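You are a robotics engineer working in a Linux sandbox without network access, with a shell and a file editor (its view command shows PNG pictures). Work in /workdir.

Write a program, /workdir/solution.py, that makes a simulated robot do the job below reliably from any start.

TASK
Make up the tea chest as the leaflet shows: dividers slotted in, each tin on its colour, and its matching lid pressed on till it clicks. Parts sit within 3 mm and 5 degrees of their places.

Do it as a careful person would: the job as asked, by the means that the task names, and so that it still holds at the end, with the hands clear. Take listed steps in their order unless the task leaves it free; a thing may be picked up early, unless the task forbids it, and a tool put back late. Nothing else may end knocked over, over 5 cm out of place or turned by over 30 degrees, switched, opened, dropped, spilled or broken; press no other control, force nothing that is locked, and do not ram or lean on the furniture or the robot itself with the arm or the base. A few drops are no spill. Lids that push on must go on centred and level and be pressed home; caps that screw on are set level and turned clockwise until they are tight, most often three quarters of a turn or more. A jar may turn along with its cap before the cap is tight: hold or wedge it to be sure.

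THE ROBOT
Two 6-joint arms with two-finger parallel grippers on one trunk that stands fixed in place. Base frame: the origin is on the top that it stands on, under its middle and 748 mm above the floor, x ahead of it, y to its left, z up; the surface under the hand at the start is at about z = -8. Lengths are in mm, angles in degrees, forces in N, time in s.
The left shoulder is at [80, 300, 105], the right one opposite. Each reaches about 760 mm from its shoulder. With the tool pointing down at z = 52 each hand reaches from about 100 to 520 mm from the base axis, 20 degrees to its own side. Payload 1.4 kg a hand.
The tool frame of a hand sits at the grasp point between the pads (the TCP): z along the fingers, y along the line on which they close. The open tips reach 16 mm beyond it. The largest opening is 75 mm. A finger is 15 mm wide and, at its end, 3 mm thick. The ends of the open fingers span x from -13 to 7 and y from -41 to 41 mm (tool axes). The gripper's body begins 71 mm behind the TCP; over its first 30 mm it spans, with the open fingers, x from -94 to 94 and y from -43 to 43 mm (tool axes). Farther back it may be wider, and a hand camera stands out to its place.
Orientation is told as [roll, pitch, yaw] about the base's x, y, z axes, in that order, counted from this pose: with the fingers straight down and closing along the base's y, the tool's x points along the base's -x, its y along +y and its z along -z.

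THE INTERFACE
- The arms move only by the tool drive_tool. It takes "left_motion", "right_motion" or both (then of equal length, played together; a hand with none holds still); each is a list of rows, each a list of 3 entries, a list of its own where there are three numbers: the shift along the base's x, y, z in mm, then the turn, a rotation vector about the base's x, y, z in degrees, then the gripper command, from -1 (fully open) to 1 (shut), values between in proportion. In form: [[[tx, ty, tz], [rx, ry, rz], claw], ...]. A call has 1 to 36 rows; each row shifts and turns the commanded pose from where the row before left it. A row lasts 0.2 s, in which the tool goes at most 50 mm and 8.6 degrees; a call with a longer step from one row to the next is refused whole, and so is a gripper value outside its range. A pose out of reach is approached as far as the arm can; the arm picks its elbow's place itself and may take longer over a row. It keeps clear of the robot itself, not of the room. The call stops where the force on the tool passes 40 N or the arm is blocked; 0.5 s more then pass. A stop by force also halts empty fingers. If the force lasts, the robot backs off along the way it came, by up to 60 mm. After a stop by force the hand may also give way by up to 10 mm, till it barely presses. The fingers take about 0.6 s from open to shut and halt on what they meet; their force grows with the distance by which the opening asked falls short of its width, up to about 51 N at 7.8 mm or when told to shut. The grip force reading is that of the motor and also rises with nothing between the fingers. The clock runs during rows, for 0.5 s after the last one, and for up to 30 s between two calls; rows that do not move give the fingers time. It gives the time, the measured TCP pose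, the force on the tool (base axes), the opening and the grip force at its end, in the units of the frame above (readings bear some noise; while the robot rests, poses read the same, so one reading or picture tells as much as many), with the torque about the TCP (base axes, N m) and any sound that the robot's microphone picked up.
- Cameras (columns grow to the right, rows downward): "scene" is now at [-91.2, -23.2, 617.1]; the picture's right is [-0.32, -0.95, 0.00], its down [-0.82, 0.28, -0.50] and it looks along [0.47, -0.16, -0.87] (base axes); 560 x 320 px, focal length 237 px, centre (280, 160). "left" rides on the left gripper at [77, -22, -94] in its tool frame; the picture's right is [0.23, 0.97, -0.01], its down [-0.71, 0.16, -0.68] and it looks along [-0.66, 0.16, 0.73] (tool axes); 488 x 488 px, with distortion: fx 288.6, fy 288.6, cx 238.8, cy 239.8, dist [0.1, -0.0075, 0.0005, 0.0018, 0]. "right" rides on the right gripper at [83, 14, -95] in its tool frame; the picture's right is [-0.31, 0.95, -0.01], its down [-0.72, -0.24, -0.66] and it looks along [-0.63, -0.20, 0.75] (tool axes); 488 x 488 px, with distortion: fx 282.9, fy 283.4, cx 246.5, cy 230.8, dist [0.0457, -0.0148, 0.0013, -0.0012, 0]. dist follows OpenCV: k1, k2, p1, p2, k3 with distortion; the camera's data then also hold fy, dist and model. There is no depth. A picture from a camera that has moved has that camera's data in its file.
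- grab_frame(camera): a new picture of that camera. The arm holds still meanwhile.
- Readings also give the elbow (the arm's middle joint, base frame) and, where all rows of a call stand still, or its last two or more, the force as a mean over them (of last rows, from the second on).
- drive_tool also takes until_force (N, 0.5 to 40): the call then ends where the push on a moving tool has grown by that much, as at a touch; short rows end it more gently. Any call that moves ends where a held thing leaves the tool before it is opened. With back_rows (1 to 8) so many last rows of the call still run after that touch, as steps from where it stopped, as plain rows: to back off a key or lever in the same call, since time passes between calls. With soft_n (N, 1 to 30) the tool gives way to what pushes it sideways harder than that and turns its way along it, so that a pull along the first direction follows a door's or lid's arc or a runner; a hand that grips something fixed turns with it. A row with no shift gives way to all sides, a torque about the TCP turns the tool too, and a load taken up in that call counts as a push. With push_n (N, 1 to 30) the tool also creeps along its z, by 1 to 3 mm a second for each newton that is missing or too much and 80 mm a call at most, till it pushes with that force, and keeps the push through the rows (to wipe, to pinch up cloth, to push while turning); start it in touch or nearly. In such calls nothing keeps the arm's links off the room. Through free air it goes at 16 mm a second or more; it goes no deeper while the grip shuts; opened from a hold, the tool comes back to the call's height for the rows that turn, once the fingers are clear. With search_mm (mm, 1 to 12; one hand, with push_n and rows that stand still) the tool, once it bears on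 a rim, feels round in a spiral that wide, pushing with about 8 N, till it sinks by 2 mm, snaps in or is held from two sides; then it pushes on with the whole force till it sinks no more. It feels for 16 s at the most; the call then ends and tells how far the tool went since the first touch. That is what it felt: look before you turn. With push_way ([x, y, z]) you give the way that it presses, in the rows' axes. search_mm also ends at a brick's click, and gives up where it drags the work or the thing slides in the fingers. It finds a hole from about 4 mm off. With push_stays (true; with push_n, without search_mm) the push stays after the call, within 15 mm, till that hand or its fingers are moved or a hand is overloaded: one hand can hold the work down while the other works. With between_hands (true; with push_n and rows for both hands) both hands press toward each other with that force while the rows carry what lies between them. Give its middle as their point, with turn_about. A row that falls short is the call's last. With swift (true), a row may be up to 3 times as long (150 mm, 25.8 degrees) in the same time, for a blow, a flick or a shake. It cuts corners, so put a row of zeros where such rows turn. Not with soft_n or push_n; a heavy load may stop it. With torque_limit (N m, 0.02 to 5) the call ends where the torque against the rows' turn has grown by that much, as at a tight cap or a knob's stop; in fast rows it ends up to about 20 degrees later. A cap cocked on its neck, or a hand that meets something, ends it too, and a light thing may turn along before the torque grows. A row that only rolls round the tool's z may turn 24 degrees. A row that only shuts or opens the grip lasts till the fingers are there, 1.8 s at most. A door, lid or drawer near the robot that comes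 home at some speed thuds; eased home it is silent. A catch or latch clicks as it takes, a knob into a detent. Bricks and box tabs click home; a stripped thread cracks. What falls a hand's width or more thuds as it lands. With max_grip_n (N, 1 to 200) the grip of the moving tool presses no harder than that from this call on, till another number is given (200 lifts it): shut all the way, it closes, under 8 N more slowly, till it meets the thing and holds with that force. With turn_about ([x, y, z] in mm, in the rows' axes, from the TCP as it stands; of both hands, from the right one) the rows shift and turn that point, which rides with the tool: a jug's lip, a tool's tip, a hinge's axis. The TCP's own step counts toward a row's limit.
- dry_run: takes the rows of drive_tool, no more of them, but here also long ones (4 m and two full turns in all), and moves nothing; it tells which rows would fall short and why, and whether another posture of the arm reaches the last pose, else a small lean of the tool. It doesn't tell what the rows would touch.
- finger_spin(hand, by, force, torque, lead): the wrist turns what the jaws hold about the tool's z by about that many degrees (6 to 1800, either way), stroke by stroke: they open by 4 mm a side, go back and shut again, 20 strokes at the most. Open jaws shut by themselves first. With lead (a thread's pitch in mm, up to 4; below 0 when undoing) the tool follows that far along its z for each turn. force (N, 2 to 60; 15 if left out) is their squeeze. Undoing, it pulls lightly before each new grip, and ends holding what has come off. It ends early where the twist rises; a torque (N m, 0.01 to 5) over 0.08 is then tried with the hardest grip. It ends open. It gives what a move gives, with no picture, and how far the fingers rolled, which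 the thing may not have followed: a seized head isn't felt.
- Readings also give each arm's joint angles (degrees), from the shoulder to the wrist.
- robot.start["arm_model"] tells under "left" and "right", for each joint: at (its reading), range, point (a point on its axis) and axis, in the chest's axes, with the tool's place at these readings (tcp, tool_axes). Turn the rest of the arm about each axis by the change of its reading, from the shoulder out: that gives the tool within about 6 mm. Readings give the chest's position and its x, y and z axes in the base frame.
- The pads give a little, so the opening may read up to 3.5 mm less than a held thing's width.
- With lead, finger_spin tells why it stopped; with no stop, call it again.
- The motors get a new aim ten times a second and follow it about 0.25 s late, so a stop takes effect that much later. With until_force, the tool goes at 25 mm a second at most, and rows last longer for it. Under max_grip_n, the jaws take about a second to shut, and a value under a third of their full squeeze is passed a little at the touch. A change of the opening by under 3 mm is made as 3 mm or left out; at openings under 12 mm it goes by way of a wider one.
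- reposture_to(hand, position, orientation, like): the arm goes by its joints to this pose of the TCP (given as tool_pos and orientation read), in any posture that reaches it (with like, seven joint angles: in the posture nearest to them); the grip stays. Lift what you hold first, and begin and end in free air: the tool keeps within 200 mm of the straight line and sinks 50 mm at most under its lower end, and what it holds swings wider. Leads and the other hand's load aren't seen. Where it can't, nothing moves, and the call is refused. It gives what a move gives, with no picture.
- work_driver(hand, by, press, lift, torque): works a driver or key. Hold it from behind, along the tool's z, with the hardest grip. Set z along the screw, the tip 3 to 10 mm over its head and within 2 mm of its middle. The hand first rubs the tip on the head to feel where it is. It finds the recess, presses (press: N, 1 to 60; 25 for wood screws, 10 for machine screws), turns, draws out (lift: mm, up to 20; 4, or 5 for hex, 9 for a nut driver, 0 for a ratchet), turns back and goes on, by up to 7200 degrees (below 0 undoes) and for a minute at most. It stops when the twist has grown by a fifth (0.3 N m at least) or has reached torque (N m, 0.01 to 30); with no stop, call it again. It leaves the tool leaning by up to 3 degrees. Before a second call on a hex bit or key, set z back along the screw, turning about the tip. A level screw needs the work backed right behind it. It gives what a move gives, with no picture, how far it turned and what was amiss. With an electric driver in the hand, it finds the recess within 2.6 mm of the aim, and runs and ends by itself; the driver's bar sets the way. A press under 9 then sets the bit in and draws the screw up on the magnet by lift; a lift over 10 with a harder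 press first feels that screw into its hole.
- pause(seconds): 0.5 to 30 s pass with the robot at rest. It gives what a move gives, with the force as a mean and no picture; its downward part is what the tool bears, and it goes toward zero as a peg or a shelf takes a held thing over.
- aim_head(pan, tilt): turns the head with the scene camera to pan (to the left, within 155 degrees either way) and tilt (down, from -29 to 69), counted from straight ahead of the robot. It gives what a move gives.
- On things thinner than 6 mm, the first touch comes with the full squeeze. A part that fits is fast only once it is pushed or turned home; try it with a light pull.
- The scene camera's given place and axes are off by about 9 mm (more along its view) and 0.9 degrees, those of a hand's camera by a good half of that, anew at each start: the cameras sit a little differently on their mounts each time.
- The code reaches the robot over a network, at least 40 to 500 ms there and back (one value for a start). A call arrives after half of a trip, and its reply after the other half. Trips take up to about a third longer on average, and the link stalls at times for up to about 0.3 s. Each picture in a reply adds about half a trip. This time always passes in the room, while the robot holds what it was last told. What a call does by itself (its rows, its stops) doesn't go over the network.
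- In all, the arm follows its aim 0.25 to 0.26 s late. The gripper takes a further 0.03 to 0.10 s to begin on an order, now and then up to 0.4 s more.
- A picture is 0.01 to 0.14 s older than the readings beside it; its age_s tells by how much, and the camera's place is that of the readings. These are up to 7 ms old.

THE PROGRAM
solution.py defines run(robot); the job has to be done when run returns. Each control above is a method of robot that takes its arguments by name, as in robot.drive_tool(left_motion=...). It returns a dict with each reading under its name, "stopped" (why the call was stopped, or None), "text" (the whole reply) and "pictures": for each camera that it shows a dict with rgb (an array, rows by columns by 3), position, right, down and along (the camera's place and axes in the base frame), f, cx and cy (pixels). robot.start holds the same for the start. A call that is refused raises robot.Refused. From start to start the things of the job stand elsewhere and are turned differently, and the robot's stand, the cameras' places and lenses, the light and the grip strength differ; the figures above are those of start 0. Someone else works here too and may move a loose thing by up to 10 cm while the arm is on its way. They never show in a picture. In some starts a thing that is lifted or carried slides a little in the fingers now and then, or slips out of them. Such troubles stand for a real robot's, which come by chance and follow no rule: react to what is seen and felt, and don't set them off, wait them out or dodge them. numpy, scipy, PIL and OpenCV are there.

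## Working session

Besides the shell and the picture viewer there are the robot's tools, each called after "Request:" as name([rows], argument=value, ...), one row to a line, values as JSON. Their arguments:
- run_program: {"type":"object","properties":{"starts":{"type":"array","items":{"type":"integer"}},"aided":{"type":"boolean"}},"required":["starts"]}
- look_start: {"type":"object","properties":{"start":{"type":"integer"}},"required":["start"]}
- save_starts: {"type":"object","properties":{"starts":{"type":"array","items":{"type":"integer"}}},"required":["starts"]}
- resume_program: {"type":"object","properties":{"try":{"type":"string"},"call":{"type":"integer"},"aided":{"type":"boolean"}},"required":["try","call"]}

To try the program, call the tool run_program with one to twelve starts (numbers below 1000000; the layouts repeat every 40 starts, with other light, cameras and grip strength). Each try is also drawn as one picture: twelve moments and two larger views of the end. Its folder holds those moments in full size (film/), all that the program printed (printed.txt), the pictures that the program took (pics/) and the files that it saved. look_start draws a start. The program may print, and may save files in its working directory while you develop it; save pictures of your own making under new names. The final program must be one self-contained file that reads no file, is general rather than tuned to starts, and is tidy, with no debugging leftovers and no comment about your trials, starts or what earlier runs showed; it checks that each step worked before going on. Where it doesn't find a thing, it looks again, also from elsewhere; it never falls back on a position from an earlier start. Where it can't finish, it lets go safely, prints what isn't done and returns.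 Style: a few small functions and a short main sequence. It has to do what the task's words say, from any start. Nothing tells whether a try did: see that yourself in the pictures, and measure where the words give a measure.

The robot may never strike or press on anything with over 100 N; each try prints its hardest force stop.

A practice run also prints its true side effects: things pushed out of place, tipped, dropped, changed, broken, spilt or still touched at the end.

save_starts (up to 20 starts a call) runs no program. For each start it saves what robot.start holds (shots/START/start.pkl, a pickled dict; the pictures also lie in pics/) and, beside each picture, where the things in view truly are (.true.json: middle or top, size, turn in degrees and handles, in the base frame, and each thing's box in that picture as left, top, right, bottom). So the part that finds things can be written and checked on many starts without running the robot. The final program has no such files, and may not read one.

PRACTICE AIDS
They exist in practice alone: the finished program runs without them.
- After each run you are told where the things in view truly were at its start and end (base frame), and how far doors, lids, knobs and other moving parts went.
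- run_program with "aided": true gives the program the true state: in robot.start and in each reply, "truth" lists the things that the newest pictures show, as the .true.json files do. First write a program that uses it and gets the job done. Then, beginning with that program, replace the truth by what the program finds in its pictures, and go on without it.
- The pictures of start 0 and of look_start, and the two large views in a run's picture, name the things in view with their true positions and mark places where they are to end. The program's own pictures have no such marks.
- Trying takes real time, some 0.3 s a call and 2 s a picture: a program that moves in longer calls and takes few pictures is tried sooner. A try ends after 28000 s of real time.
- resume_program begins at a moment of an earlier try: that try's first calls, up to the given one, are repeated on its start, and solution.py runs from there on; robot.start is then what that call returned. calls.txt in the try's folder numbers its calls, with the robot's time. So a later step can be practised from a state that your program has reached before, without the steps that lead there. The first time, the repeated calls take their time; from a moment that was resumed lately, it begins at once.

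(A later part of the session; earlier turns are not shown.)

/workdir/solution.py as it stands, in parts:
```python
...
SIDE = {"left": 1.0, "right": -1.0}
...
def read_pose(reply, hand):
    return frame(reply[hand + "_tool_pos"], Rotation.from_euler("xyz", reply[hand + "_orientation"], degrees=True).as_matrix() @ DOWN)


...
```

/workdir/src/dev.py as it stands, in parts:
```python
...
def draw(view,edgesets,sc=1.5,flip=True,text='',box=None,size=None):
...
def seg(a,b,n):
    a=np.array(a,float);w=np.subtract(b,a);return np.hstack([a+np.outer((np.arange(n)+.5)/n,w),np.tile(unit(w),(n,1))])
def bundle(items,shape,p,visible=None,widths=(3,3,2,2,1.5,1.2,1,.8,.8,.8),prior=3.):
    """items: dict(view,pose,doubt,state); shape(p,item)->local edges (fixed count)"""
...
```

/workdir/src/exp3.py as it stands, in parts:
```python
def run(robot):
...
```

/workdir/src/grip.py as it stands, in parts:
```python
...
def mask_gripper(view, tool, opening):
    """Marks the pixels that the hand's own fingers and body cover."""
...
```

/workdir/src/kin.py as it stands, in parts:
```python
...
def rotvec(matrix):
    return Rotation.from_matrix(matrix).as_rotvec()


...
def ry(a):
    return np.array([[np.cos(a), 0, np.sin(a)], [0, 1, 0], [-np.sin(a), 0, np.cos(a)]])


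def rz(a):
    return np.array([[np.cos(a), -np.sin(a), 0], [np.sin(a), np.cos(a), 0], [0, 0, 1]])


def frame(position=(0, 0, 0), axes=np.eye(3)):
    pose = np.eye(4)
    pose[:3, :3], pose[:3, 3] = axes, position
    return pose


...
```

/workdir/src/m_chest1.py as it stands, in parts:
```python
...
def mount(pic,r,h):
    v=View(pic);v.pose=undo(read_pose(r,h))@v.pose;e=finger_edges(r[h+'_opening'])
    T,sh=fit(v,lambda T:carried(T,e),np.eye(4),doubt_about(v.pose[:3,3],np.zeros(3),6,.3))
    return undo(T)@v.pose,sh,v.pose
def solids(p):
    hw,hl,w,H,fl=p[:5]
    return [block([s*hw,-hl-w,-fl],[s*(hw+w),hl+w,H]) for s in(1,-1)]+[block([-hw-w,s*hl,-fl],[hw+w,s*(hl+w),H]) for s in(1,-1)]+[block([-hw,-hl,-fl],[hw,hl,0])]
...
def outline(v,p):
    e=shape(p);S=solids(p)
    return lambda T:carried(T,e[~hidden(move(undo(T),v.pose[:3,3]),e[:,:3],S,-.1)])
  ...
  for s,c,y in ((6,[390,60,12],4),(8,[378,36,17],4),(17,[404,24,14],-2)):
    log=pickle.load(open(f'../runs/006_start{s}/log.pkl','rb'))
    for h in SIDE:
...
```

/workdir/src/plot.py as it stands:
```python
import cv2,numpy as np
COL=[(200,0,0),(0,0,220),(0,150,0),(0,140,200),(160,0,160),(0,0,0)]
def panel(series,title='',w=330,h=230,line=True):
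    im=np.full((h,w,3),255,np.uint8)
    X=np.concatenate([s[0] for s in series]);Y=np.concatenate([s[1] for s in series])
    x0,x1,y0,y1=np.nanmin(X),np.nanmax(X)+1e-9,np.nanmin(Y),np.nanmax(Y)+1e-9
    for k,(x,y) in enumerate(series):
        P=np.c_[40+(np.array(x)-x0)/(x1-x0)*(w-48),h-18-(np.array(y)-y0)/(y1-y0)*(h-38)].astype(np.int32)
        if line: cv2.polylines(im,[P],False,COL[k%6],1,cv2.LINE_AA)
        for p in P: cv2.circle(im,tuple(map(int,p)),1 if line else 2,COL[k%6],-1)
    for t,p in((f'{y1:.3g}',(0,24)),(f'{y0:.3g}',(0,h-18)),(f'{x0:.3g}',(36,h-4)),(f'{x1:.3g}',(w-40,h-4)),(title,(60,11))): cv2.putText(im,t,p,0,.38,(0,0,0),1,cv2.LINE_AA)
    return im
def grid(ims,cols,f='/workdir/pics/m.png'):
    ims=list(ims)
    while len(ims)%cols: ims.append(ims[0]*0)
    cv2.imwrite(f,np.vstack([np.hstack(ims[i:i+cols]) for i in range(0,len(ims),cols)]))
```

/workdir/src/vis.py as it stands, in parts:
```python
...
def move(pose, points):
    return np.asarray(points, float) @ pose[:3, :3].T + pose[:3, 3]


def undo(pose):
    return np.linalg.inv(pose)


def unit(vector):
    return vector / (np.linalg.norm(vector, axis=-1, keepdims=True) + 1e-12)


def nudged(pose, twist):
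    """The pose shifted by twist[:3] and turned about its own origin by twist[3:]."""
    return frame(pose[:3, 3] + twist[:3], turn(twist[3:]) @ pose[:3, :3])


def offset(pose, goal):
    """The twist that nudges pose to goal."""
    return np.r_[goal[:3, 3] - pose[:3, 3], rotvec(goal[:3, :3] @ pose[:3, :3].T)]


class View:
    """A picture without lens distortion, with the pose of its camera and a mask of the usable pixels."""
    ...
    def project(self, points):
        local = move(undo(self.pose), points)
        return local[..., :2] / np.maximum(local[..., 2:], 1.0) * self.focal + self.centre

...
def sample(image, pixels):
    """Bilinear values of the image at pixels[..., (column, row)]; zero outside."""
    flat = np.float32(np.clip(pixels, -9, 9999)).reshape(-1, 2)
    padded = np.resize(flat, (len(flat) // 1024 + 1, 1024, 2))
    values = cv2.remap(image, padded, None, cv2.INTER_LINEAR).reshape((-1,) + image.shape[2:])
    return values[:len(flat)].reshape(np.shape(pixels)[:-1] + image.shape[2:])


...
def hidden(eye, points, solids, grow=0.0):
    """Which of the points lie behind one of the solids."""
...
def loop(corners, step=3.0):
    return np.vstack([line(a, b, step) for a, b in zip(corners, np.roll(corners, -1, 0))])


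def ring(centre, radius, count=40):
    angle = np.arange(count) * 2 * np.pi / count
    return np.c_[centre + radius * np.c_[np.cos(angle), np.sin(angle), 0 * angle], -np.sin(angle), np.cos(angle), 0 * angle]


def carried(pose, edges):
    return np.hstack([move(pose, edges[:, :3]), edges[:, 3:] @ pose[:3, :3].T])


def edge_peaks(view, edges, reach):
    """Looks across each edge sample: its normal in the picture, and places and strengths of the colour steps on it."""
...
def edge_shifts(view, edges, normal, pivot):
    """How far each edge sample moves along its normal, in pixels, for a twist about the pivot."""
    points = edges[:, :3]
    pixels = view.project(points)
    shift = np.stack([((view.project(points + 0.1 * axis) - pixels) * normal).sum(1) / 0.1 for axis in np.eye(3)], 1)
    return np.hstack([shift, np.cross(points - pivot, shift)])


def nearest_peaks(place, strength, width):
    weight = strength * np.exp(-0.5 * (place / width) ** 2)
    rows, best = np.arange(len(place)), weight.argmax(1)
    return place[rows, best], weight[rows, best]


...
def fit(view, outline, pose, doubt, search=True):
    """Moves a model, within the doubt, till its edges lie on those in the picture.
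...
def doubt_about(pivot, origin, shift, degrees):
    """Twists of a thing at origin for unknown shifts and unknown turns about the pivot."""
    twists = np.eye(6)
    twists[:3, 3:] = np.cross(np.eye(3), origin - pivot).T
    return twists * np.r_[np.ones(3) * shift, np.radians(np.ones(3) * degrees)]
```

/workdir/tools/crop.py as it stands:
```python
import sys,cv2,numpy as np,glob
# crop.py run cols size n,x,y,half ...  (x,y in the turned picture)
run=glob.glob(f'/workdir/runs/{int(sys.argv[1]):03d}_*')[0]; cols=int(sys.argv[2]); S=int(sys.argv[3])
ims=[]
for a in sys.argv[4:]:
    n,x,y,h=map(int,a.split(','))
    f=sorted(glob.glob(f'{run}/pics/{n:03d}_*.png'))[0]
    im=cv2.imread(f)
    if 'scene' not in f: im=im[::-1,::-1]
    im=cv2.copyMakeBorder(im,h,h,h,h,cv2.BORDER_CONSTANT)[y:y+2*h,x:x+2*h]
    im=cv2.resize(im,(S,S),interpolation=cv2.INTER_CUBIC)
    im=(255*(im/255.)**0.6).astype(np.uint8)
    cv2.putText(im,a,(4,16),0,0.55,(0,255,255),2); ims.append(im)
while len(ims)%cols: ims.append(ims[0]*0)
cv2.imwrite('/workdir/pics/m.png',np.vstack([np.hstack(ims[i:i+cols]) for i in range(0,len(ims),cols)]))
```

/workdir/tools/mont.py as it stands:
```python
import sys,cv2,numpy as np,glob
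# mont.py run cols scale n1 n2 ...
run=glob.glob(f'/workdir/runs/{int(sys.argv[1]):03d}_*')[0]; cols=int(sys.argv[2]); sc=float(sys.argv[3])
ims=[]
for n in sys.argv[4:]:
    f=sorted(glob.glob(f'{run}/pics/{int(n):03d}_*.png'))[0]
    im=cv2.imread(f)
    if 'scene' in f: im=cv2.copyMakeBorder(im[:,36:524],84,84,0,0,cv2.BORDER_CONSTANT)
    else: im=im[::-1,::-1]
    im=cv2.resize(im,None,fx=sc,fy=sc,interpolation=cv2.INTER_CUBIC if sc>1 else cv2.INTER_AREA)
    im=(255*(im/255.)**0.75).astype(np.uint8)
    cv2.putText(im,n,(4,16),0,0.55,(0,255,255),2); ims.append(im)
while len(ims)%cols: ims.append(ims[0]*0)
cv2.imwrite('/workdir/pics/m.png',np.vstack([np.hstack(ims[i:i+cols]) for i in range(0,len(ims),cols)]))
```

View /workdir/pics/m.png

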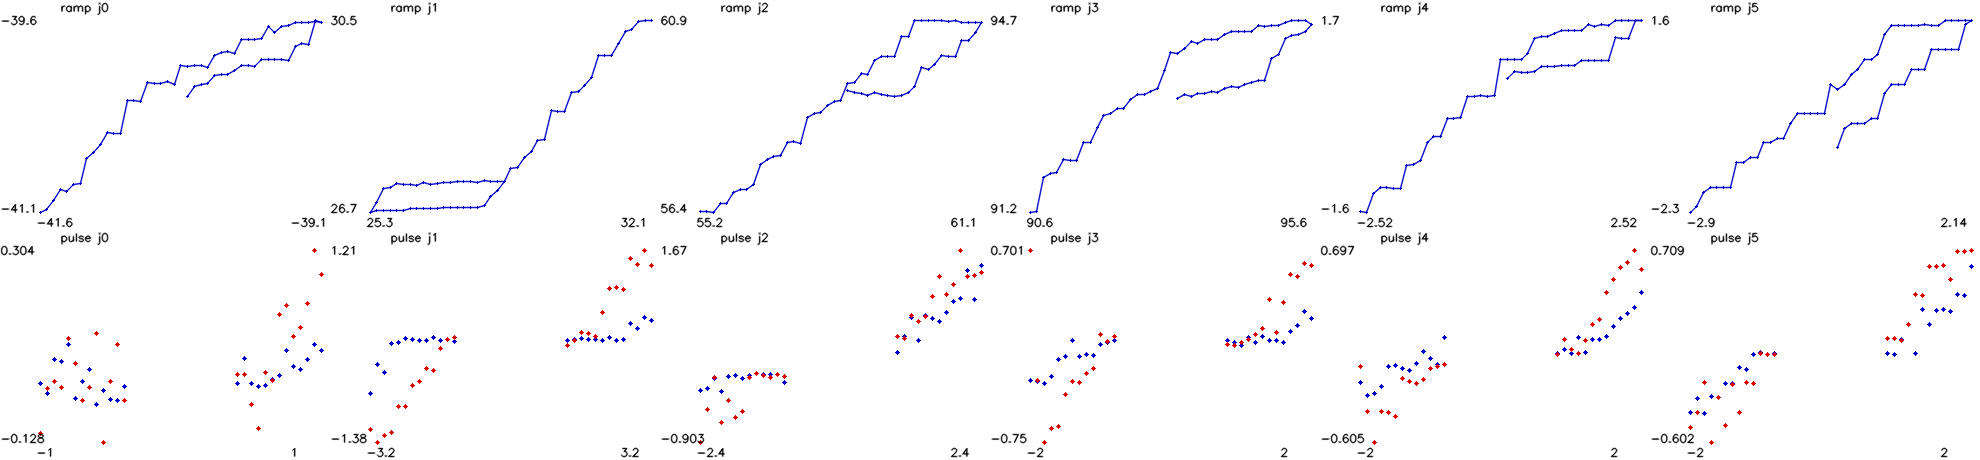

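```bash
cd /workdir/src; python3 - <<'EOF'
from dev import *
o=pickle.load(open(glob.glob('../runs/008*/out.pkl')[0],'rb'));D=np.degrees
c,m=[D(np.array([r[i] for r in o['ramp']])) for i in(0,1)]
print((np.diff(m,axis=0)[-24:].T*100).round().astype(int))
print((D(np.array([r[1]-r[0] for r in o['dither2']])).T*100).round().astype(int))
print((D(np.array([r[1]-r[2] for r in o['pulse2']])).T*100).round().astype(int))
EOF
head -c 420 ../runs/008*/printed.txt
```

```text
[[  0  -1   1 -15   2  -2   0   0 -15   0   1 -27   0   1  -9  -7  -5 -20  -1  -5   1  -8  -7  -2]
 [ 12  17  27   1  21  12  21   3  56   0  -1  38   2  11  16  43   0   1  23  25   3  17   1   1]
 [-20  -2 -41  -1 -11 -15  -4  -8 -60   3  -1 -30  -2  -9 -10 -48 -12   0  -7 -26   0 -20   0   1]
 [-11 -10   1 -32 -31  -6  -5   0  -7 -17   0  -9  -3 -20 -26   0 -32  -1   1 -22  -2  -7 -61   0]
 [  0   1   0 -62  -1   1   0   0 -38   0   0 -32   0 -10 -30  -7  -2 -40   0   2  -1 -11 -31   1]
 [-20 -10  10 -59   0   0   0   0 -21 -30   0 -10   0 -30   0 -11   1 -50   0  -1   0 -10 -30 -10]]
[[ -2  -4  -2  -5   5  -4  -2 -10  -3  -2  -5   4  -8  14]
 [ 23  33  10  -1  13 -17  -5   9  -9  10  -3   0   6  -3]
 [ 53  29  32  44  65  56  66  69  52  32  54  20  25  85]
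 [ -3 -15 -14 -39 -16 -17 -33 -33 -20  -6 -15 -16  -4   0]
 [ 13   7  -1  -2  14   0   1   5   4   7  -4  -2   7  -2]
 [  0   0  -2  -2   3  -3  -4  -8   0  -6  -1  -3 -11  -1]]
[[   2    2   -4  -10    3    1   16   18   11   13   18   30   25   -3    9    1  -13   12   -1   -3    5   11   -1    1   -1  -11]
 [   3    1  -12  -41  -38  -56  -62  -90  -90 -125 -129 -138 -122   -8   -1   10    9    5   37   70   71   68  110  102  121  100]
 [  51   49   79   71   78  104  132  107  121  167  131  133  136   -2   -1   -4   -1    2   -3  -50  -58  -35  -65   -3  -47  -90]
 [  -2   -2    0    2    6   11   33    8   30   51   50   60   58    4    1    6  -19  -23  -30  -29  -39  -63  -65  -75  -28   70]
 [  -1    9    2    0    8   19   22   41   49   58   61   70   57   -8   -9  -11  -18  -21  -20  -18  -43  -40  -40  -61  -40  -10]
 [  10   10    9   20   40   40   59   60   60   50   70   70   71   -1    0    0  -21  -20  -40  -21  -49  -30  -60  -20  -40  -50]]
clock: 317.8
left_tool_pos: [331.1, 71.9, 114.2]
left_orientation: [0.0, -1.2, -40.6]
left_contact_force: [-5.3, 4.9, -2.3]
left_torque: [-0.01, -0.07, -0.08]
left_opening: 75.1
left_grip_force: 0.1
left_joint angles: [40.1, 27.3, 0.0, 72.8, 78.6, 90.0, -0.5]
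left_elbow: [168.0, 208.8, 339.9]
right_tool_pos: [397.9, -292.4, 123.8]
right_orientation: [0.8, 0.7, -0.4]
right_contact_force: [0.7, 0.8, -0.2]
right_torque:
```

```bash
cd /workdir/src; cat > m_scene0.py <<'EOF'
from dev import *
from m_chest1 import shape,solids,outline
import json,time
p=[54.8,111.88,7,31.9,5,33.7,-23.3,12.18,0]
def find_chest(view):
    ring_=lambda gx,z,step=12: loop(np.array([[a*(54.8+gx),b*(111.9+gx),z] for a,b in((1,1),(1,-1),(-1,-1),(-1,1))]),step)[:,:3]
    floor=np.array([[x,y,0] for x in(-5,15,35,48) for y in np.arange(-100,101,14.25) if x!=35 or abs(abs(y)%57-28.5)>15])
    groups=[(floor,1.),(ring_(3.5,32),.1),(ring_(0,18),0),(ring_(7,16),0.),(ring_(18,-5),.5),(ring_(45,-5),.6)]
    P=np.vstack([g[0] for g in groups]);val=np.concatenate([np.full(len(g[0]),g[1]) for g in groups])
    ok=~hidden(np.array([-490.,0,610]),P,solids(p),-.1);P,val=P[ok],unit(val[ok]-val[ok].mean())
    light=cv2.GaussianBlur(view.lab[...,0],(0,0),1.)
    G=np.stack(np.meshgrid(np.arange(280,560,7.),np.arange(-380,381,7.),[10.]),-1).reshape(-1,1,3);best=[]
    for yaw in np.radians(np.arange(-45,46,5)):
        s=sample(light,view.project(G+P@rz(yaw).T));s=unit(s-s.mean(1,keepdims=True))@val
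        best.append((s.max(),yaw,G[s.argmax(),0]))
    s,yaw,c=max(best,key=lambda b:b[0])
    return frame(c,rz(yaw)),s
if __name__=='__main__':
  ims=[];ims2=[];out={}
  for s in range(44):
    st=pickle.load(open(f'../shots/{s}/start.pkl','rb'));v=View(st['pictures']['scene']);t=time.time()
    T0,sc=find_chest(v)
    L=[t for t in json.load(open(f'../shots/{s}/pics/000_scene.true.json'))['things'] if t['name']=='long divider'][0]
    d=doubt_about(T0[:3,3],T0[:3,3],4,[.7,.7,2]);d=np.c_[d,np.r_[unit(T0[:3,3]-v.pose[:3,3])*25,0,0,0]]
    T,sh=fit(v,outline(v,p),T0,d);k=L['size'][0]/222
    out[s]=T
    if s%4==0 or sc<.7 or sh<.5: print(s,round(sc,2),round(sh,2),(v.pose[:3,3]+k*(T[:3,3]-v.pose[:3,3])).round(),np.degrees(rotvec(T[:3,:3])).round(1),L['foot_top_z'][0])
    v.pose=undo(T)@v.pose
    Y,X=np.meshgrid(np.arange(460,-460,-1.),np.arange(200,-260,-1.));ims.append(sample(v.rgb,v.project(np.stack([X,Y,0*X-5],-1)))[...,::-1])
  pickle.dump(out,open('../pics/chests.pkl','wb'))
  def gr(im):
    im=np.uint8(255*im).copy()
    for x in range(60,920,100):
      for y in range(0,460,100): cv2.circle(im,(x,y),2,(0,0,255),-1)
    return im
  small=[cv2.resize(gr(i),None,fx=.5,fy=.5,interpolation=cv2.INTER_AREA) for i in (ims[0],ims[2],ims[5],ims[7])]
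  grid([gr(np.mean(ims,0)),np.vstack([np.hstack(small[:2]),np.hstack(small[2:])])],2)
EOF
time python3 m_scene0.py
```

```text
0 0.79 0.82 [ 438. -200.   12.] [ 0.3 -0.6 13.4] 2.0
4 0.8 0.77 [429.  28.   9.] [ 0.4 -0.1 -6.2] 7.0
8 0.81 0.78 [379.  35.  19.] [ 0.2 -0.6  3.7] 9.0
10 0.69 0.79 [374. 101.   2.] [ 0.8  0.2 -0.4] 6.0
12 0.69 0.72 [418.  75.  24.] [-0.2 -1.  -2.1] 6.0
16 0.82 0.85 [414.  57.  17.] [  0.8  -1.1 -10.2] 6.0
20 0.77 0.89 [ 405. -110.   13.] [ 0.5  0.3 11.2] 10.0
24 0.75 0.81 [386.  60.  -5.] [0.3 0.4 4. ] 1.0
28 0.8 0.79 [406.  38.  12.] [ 0.2  0.3 -9.6] 10.0
31 0.67 0.75 [379. 163.  12.] [ 0.3 -0.6 13.1] 9.0
32 0.75 0.75 [377. 127.  -4.] [ 0.4 -0.4  4. ] 1.0
36 0.76 0.84 [425. 120.  22.] [-0.6 -0.6 -8. ] 6.0
40 0.74 0.85 [ 423. -207.   -5.] [-0.3  0.4 12.6] 2.0
real	0m52.909s
user	1m40.905s
sys	0m3.661s
```

View /workdir/pics/m.png

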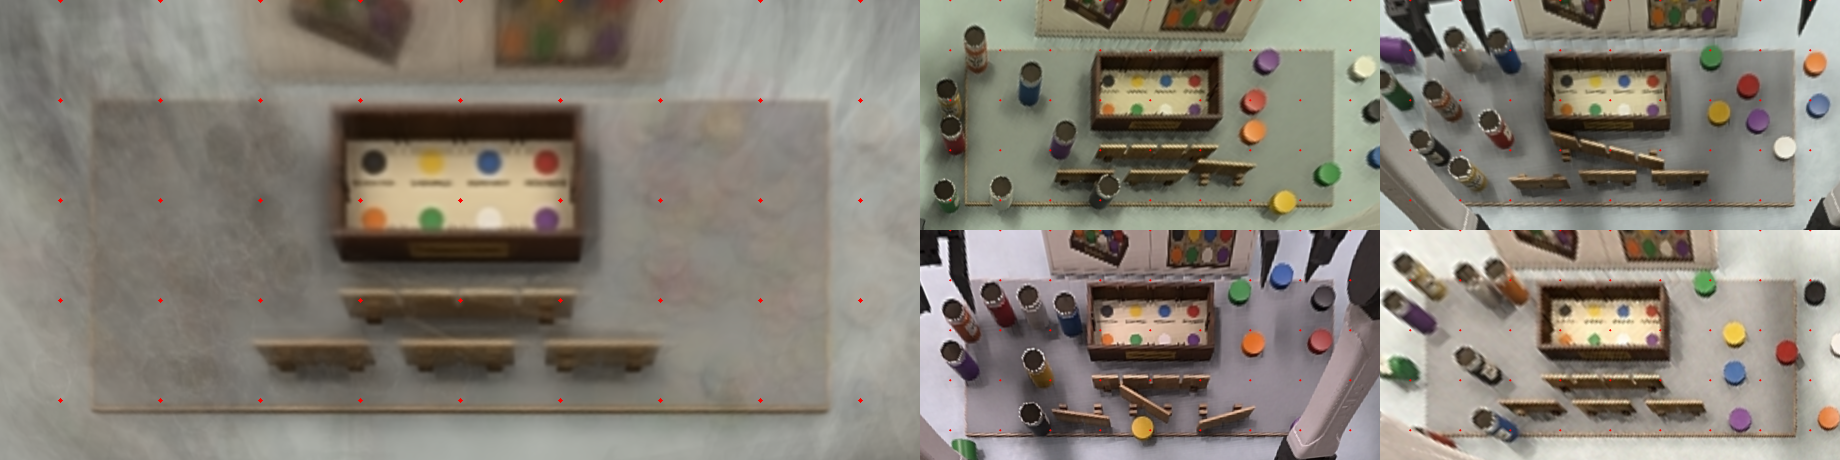

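```bash
cd /workdir/src; cat > m_parts.py <<'EOF'
from dev import *
from grip import *
import m_chest1 as C
pc=[54.8,111.88,7,31.9,5,33.7,-23.3,12.18,0]
def views(run,M={}):
    out=[]
    log=pickle.load(open(f'../runs/{run}/log.pkl','rb'))
    for l in log:
        if isinstance(l,dict): h=list(l['pictures'])[0];pic=l['pictures'][h];o=75 if len(out)<10 else None
        elif l[0]=='pic' and not l[1].startswith('j') and (run[2]!='7' or l[4]['clock']<50): h=l[2];pic=l[3]['pictures'][h];o=l[4][h+'_opening']
        else: continue
        if h=='scene' or o is None: continue
        if h not in M: m=C.mount(pic,l[4],h);M[h]=m
        v=View(pic);tool=v.pose@undo(M[h][2]);v.pose=tool@M[h][0];mask_gripper(v,tool,o)
        T0=frame([390,60,12],rz(.07));T,sh=fit(v,C.outline(v,pc),T0,doubt_about(v.pose[:3,3],T0[:3,3],7,2))
        if sh>.6: v.pose=undo(T)@v.pose;out.append(v)
    return out
V=views('006_start6')+views('005_start6')+views('007_start6');print(len(V))
pickle.dump(V,open('../pics/V.pkl','wb'))
EOF
python3 m_parts.py; cat > m_parts2.py <<'EOF'
from dev import *
import m_chest1 as C
V=pickle.load(open('../pics/V.pkl','rb'))
pc=[54.8,111.88,7,31.9,5,33.7,-23.3,12.18,0]
def ortho(o,a,b,na,nb,res,minc=.3,k=8):
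    o,a,b=map(lambda x:np.array(x,float),(o,a,b));n=np.cross(b,a)
    A,B=np.meshgrid(np.arange(0,na,res),np.arange(0,nb,res));P=o+A[...,None]*a+B[...,None]*b;c=P.mean((0,1));L=[]
    for v in V:
        e=v.pose[:3,3]-c;cs=unit(e)@n
        if cs<minc: continue
        px=v.project(P);u=sample(v.usable,px)
        if u.mean()>.95: L.append((cs/np.linalg.norm(e),sample(v.rgb,px)))
    L.sort(key=lambda x:-x[0]);im=np.mean([l[1] for l in L[:k]],0);im=np.uint8(255*np.clip(im[...,::-1]/np.percentile(im,97),0,1)**.8).copy()
    for x in np.arange(0,na,5):
        for y in np.arange(0,nb,5): cv2.circle(im,(int(x/res),int(y/res)),2 if x%10==0 and y%10==0 else 1,(0,0,255),-1)
    return im
ims=[ortho([65,15,31.9],[0,-1,0],[-1,0,0],30,25,.0625),ortho([50,20,36],[0,-1,0],[0,0,-1],48,40,.1),ortho([-117.3,30,40],[0,-1,0],[0,0,-1],60,50,.125,k=2),
ortho([-117.3,130,40],[0,-1,0],[0,0,-1],60,50,.125,k=1),ortho([-165.3,70,50],[0,-1,0],[0,0,-1],96,80,.2,k=1),ortho([-61.8,130,36],[0,-1,0],[0,0,-1],60,50,.125,k=4)]
grid([cv2.resize(i,(480,400)) for i in ims],3)
EOF
python3 m_parts2.py
```

```text
68
numpy/_core/fromnumeric.py:3860: RuntimeWarning: Mean of empty slice.
  return _methods._mean(a, axis=axis, dtype=dtype,
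numpy/_core/_methods.py:144: RuntimeWarning: invalid value encountered in scalar divide
  ret = ret.dtype.type(ret / rcount)
Traceback (most recent call last):
  File "/workdir/src/m_parts2.py", line 18, in <module>
    ortho([-117.3,130,40],[0,-1,0],[0,0,-1],60,50,.125,k=1),ortho([-165.3,70,50],[0,-1,0],[0,0,-1],96,80,.2,k=1),ortho([-61.8,130,36],[0,-1,0],[0,0,-1],60,50,.125,k=4)]
    ~~~~~^^^^^^^^^^^^^^^^^^^^^^^^^^^^^^^^^^^^^^^^^^^^^^^^^^
  File "/workdir/src/m_parts2.py", line 13, in ortho
    L.sort(key=lambda x:-x[0]);im=np.mean([l[1] for l in L[:k]],0);im=np.uint8(255*np.clip(im[...,::-1]/np.percentile(im,97),0,1)**.8).copy()
                                                                                           ~~^^^^^^^^^^
IndexError: invalid index to scalar variable.
```

View /workdir/pics/m.png

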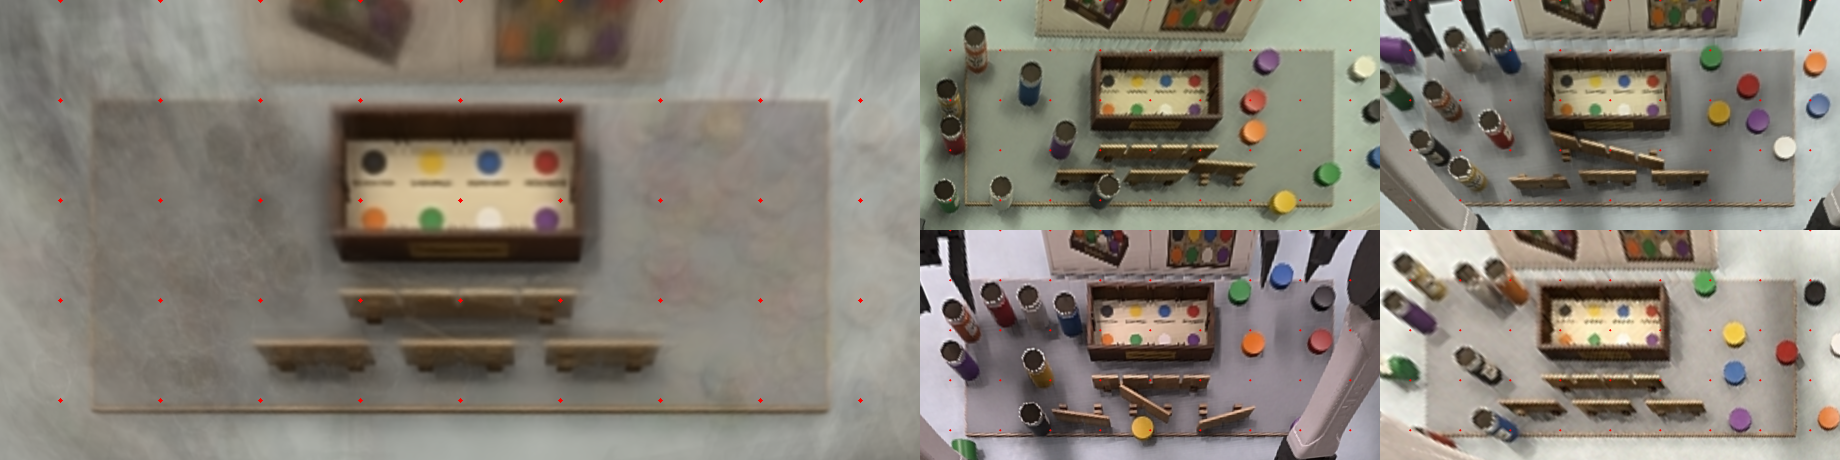

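```bash
cd /workdir/src; sed -i 's/if u.mean()>.95: L.append((cs\/np.linalg.norm(e)/if u.mean()>.3: L.append((u.mean()**4*cs\/np.linalg.norm(e)/' m_parts2.py; python3 m_parts2.py
```

```text
(no output)
```

View /workdir/pics/m.png

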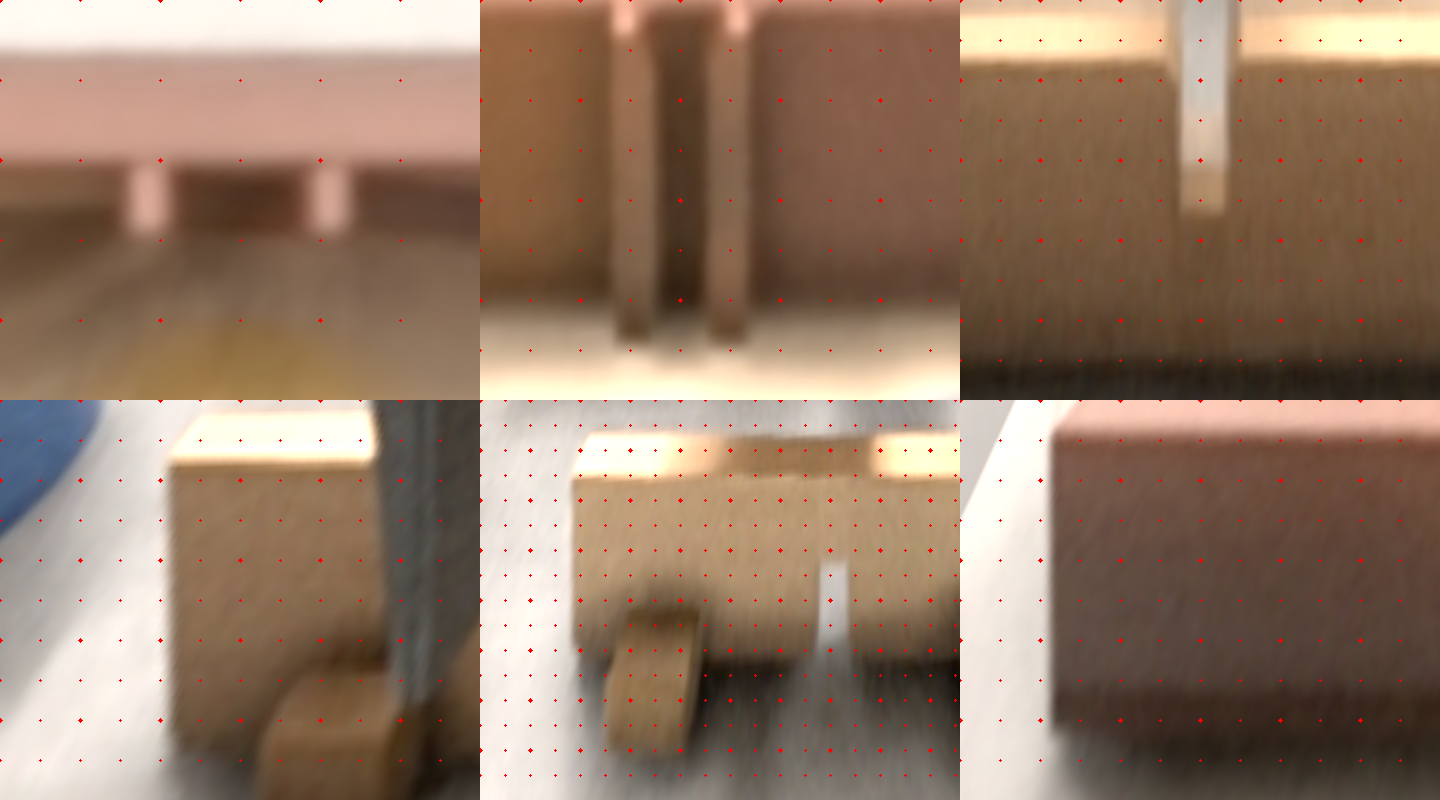

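```bash
cd /workdir/src; cat > m_parts3.py <<'EOF'
from dev import *
import m_chest1 as C
V=pickle.load(open('../pics/V.pkl','rb'))
pc=[54.8,111.88,7,31.9,5.5,33.7,-23.3,12.18,0];CS=C.solids(pc)
def items(c,far=260): return [dict(view=v,pose=np.eye(4),doubt=doubt_about(np.zeros(3),np.zeros(3),.05,.03),state=np.zeros(6)) for v in V if sample(v.usable,v.project(np.array([c],float)))[0]>.9 and np.linalg.norm(v.pose[:3,3]-c)<far]
ims=[]
def show(its,c,h):
    it=min(its,key=lambda i:np.linalg.norm(i['view'].pose[:3,3]-c));ims.append(draw(it['view'],[it['edges']],box=(it['view'].project(np.array(c,float)),h),size=480))
def box(p,it):
    x,y,z,yaw,L,t,H=p;E=[]
    for s in(1,-1):
        E+=[seg([s*t/2,-L/2,k],[s*t/2,L/2,k],40) for k in(0,H)]+[seg([s*t/2,k*L/2,5],[s*t/2,k*L/2,H],14) for k in(1,-1)]+[seg([-t/2,s*L/2,H],[t/2,s*L/2,H],4)]
    return carried(frame([x,y,z],rz(yaw/100)),np.vstack(E))
def bvis(p,it,e,eye):
    x,y,z,yaw,L,t,H=p
    return ~hidden(eye,e[:,:3],CS+[(False,frame([x,y,z+H/2],rz(yaw/100)),np.array([t,L,H])/2)],-.1)
for p in([-115,0,-6,0,220,5,38],[-163,0,-6,0,106,5,38]):
    its=items([p[0],0,20],330)+items([p[0],p[4]/2-5,20])+items([p[0],5-p[4]/2,20]);print('div',len(its),*bundle(its,box,p,bvis,widths=(5,4,3,2,2,1.5,1,1,.8)))
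show(its,[-163,30,15],70)
def sil(eye,c,r,z0,z1,n):
    d=eye[:2]-c;a=np.arctan2(d[1],d[0]);b=np.arccos(min(1,r/np.linalg.norm(d)))
    return [seg([*(c+r*np.array([np.cos(t),np.sin(t)])),z0],[*(c+r*np.array([np.cos(t),np.sin(t)])),z1],n) for t in(a+b,a-b)]
def tin(p,it):
    x,y,z,rb,rn,ri,hb,H,ht=p;eye=it['view'].pose[:3,3];c=np.array([x,y])
    return np.vstack([ring([x,y,z],rb),ring([x,y,z+H],rn),ring([x,y,z+H],ri),ring([x,y,z+hb],rn),ring([x,y,z+ht],ri)]+sil(eye,c,rb,z,z+hb,14))
def tvis(p,it,e,eye):
    x,y,z,rb,rn,ri,hb,H,ht=p;ok=~hidden(eye,e[:,:3],[(True,frame([x,y,z+hb/2]),np.array([rb,rb,hb/2])),(True,frame([x,y,z+H/2]),np.array([rn,rn,H/2]))],-.1)
    ok[160:200]=(e[160:200,:2]-[x,y])@(eye[:2]-[x,y])<0;return ok
W=undo(frame([390.3,60,10],rz(np.radians(4))))
for w in([285,231,4],[354,298,4],[444,264,4]):
    c=move(W,w);its=items(c+[0,0,40],260);print('tin',len(its),bundle(its,tin,[*c,21,20.3,19.3,48,57,52],tvis,widths=(4,4,3,2,2,1.5,1,1,.8,.8,.8))[0])
    if w[0]<400: show(its,c+[0,0,35],65)
def lid(p,it):
    x,y,z,r,H,rt=p;eye=it['view'].pose[:3,3]
    a=ring([x,y,z+H],r);b=ring([x,y,z+H],rt)
    return np.vstack([ring([x,y,z],r),a,b]+sil(eye,np.array([x,y]),r,z,z+H,4))
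def lvis(p,it,e,eye):
    x,y,z,r,H,rt=p;n=(e[:,:2]-[x,y])@(eye[:2]-[x,y])>r*r;return np.r_[n[:40],~n[40:80],n[80:120],np.ones(8,bool)]
for w in([299,-178,4],[358,-165,4]):
    c=move(W,w);its=items(c+[0,0,6],330);print('lid',len(its),bundle(its,lid,[*c,22.5,12.4,22.5],lvis,widths=(8,6,4,4,3,2,2,1.5,1,1,.8),prior=np.array([20,20,3,3,3,3.]))[0])
show(its,c+[0,0,6],50)
def mat(p,it):
    a,b,y,z,t,fl=p;return np.vstack([seg([a,-y,z],[a,y,z],150),seg([a,-y,z-t],[a,y,z-t],150),seg([b,-y,z],[b,y,z],150),seg([a,y,z],[b,y,z],60),seg([a,-y,z],[b,-y,z],60),seg([-61.8,-118,-fl],[-61.8,118,-fl],40)])
its=items([0,0,0],999)+items([-200,0,0],999);print('mat',*bundle(its,mat,[-208,100,367,-6,10,6],lambda p,it,e,eye:~hidden(eye,e[:,:3],CS,-.6),widths=(4,3,2,2,1.5,1,1,.8)))
show(its,[-205,0,0],240)
def leaf(p,it):
    x,y,z,a,w,yaw=p;T=frame([x,y,z],rz(yaw/100)@ry(a/57.3));return carried(T,np.vstack([seg([0,-w,0],[0,w,0],60),seg([0,w,0],[0,w,290],60),seg([0,-w,0],[0,-w,290],60)]))
its=items([0,0,0],999)+items([150,0,100],999);print('leaf',*bundle(its,leaf,[125,0,-16,20,208,0],lambda p,it,e,eye:~hidden(eye,e[:,:3],CS,-.6),widths=(16,16,12,12,8,8,6,4,3,2,2,1.5,1),prior=15.))
v=V[-12];it=[i for i in its if i['view'].pose[2,2]>-.3][0];ims.append(cv2.resize(draw(it['view'],[it['edges']]),(480,480)))
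grid(ims,3)
EOF
python3 m_parts3.py
```

```text
div 69 [-114.89   -0.06   -5.8    -0.02  221.13    4.69   37.77] [0.01 0.03 0.06 0.01 0.06 0.01 0.06]
div 20 [-162.3    -0.06   -3.5     0.19  106.45    4.75   36.04] [0.02 0.05 0.11 0.04 0.09 0.03 0.11]
tin 8 [-90.57 176.67  -5.66  20.52  19.43  19.37  47.29  55.11  55.2 ]
tin 1 [-18.4  237.32  -6.33  19.54  19.28  19.22  48.63  56.72  50.19]
tin 1 [ 69.64 197.51  -6.3   20.28  19.53  19.3   47.44  55.44  49.92]
lid 1 [-105.95 -228.56   -6.     22.39   12.61   22.41]
lid 4 [ -45.84 -219.96   -4.5    22.49    0.41   22.8 ]
mat [-207.74  100.07  365.01   -5.27   10.34   -0.75] [0.03 0.05 0.2  0.06 0.12 0.07]
leaf [122.95  -0.02 -14.39  29.89 208.72  -0.02] [0.07 0.07 0.08 0.05 0.09 0.03]/workdir/src/dev.py:31: RuntimeWarning: Mean of empty slice.
  n,pl,st,_=edge_peaks(v,e,int(2.5*w)+1);err,wt=nearest_peaks(pl,st,w);it['share']=wt.mean();it['err']=np.full(len(ok),np.nan);it['err'][ok]=np.where(wt>.2,err,np.nan);it['T']=T
numpy/_core/_methods.py:144: RuntimeWarning: invalid value encountered in scalar divide
  ret = ret.dtype.type(ret / rcount)
```

View /workdir/pics/m.png

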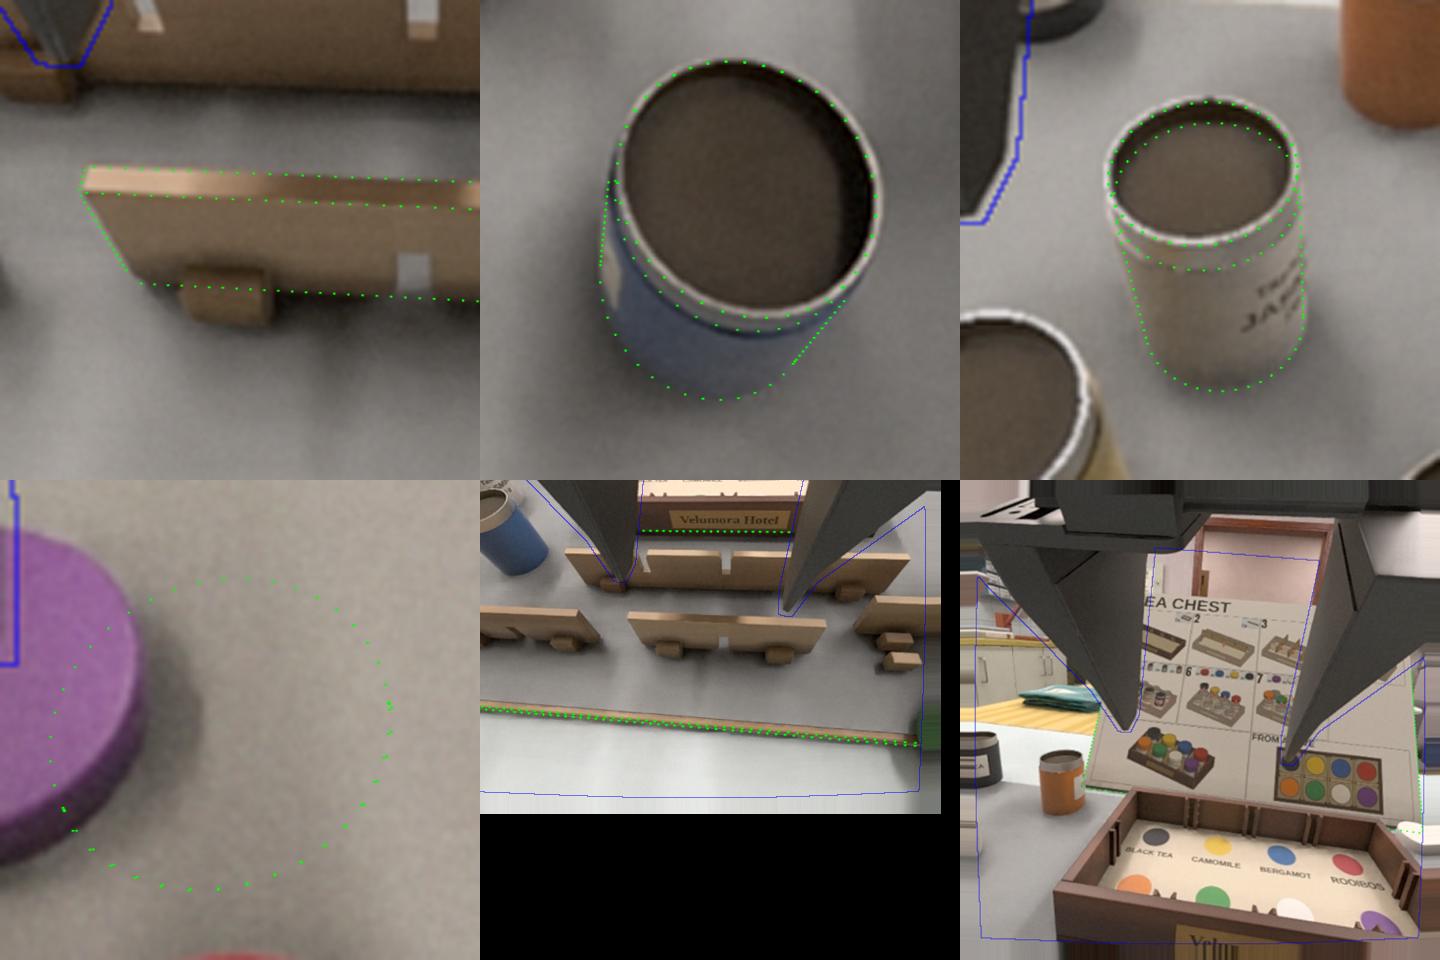

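```bash
cd /workdir
cd src; cat > m_f2.py <<'EOF'
from dev import *
def shape(p,it):
    xb,xb1,xb2,xf,xf2,zl,t0,t1,t2,zk,y0,xk,yb=p;o=it['o']/2+y0;E=[]
    for s in (1,-1):
        E+=[seg([xb,s*o,16],[xb1,s*(o+yb/2),-10],14),seg([xb1,s*(o+yb/2),-10],[xb2,s*(o+yb),-35],12),seg([xb+1,s*o,16],[xf-1,s*o,16],5),
            seg([xf,s*(o+t0),15],[xk,s*(o+t1),zk],16),seg([xk,s*(o+t1),zk],[xf2,s*(o+t2),-50],16),seg([xf,s*o,15],[xf2,s*(o+yb*1.3),-50],16),seg([xf,s*o,16],[xf,s*(o+t0),16],2)]
    return np.vstack(E)
def vis(p,it,e,eye):
    ok=np.ones(len(e),bool)
    for k,s in enumerate((1,-1)):
        if s*eye[1]>it['o']/2-3: ok[k*81:k*81+31]=False
    return ok
p=np.array([-5.7,-25.4,-41.3,5.6,12,-56,3,6,17.4,-14,0,8.6,0])
groups=[]
for s in (6,8,17):
    log=pickle.load(open(f'../runs/006_start{s}/log.pkl','rb'))
    for h in SIDE:
        G=[]
        for l in [l for l in log if l[0]=='pic' and l[2]==h and l[1]=='rnd' and l[4][h+'_opening']>20][:8]:
            v=View(l[3]['pictures'][h]);v.pose=G[0]['view'].pose if G else undo(read_pose(l[4],h))@v.pose;G.append(dict(view=v,o=l[4][h+'_opening']))
        groups.append(G)
for s in range(44):
    st=pickle.load(open(f'../shots/{s}/start.pkl','rb'))
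    for h in SIDE:
        v=View(st['pictures'][h]);v.pose=undo(read_pose(st,h))@v.pose;groups.append([dict(view=v,o=75)])
S=[];Dn=[];keep=[]
for G in groups:
    v=G[0]['view'];D=doubt_about(v.pose[:3,3],np.zeros(3),5,.5);T,sh=fit(v,lambda T:carried(T,shape(p,G[0])),np.eye(4),D)
    if sh>.65: keep.append(G);Dn.append(D);S.append(np.linalg.solve(D,offset(np.eye(4),T)))
p0=p.copy()
for w in (3,3,3,2,2,2,1.5,1.5,1,1,1,.8,.8,.8,.8):
    H=np.eye(len(p))/36;g=(p0-p)/36;back=[];sh=[]
    for G,D,x in zip(keep,Dn,S):
        T=nudged(np.eye(4),D@x);As=[];Bs=[];Es=[];Ws=[]
        for it in G:
            v=it['view'];e0=shape(p,it);e=carried(T,e0);ok=(sample(v.usable,v.project(e[:,:3]))>.99)&vis(p,it,e0,move(undo(T),v.pose[:3,3]));e=e[ok]
            n,pl,st,_=edge_peaks(v,e,int(2.5*w)+1);err,wt=nearest_peaks(pl,st,w);px=v.project(e[:,:3]);sh.append(wt.mean())
            As.append(edge_shifts(v,e,n,T[:3,3])@D);Bs.append(np.stack([((v.project(move(T,shape(p+.01*d,it)[ok,:3]))-px)*n).sum(1)/.01 for d in np.eye(len(p))],1));Es.append(err);Ws.append(wt/w**2)
        A,B,err,W=np.vstack(As),np.vstack(Bs),np.concatenate(Es),np.concatenate(Ws)
        Hi=np.linalg.inv((A.T*W)@A+np.eye(6));C=(A.T*W)@B;ga=(A.T*W)@err-x;H+=(B.T*W)@B-C.T@Hi@C;g+=(B.T*W)@err-C.T@Hi@ga;back.append((Hi,C,ga))
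    dp=np.linalg.solve(H,g);p+=dp;S=[x+Hi@(ga-C@dp) for x,(Hi,C,ga) in zip(S,back)]
print(p,np.mean(sh[:48]),np.mean(sh[48:]));S=np.array(S)*[5,5,5,.5,.5,.5];left=np.array([G[0]['view'].pose[1,3]<0 for G in keep])
print(S[left].mean(0),S[~left].mean(0),S[left].std(0),S[~left].std(0))
EOF
python3 m_f2.py
```

```text
[ -4.86 -29.64 -50.74   6.33   6.6  -56.     3.25   7.78  23.98 -10.44  -0.28   6.31   2.51] 0.7619076137902515 0.8248155991446667
[-1.34  0.12 -0.93 -0.1  -0.03 -0.15] [ 1.05  2.17 -1.26  0.   -0.05  0.02] [3.7  3.06 5.14 0.32 0.29 0.26] [4.55 2.57 5.45 0.31 0.31 0.28]
```

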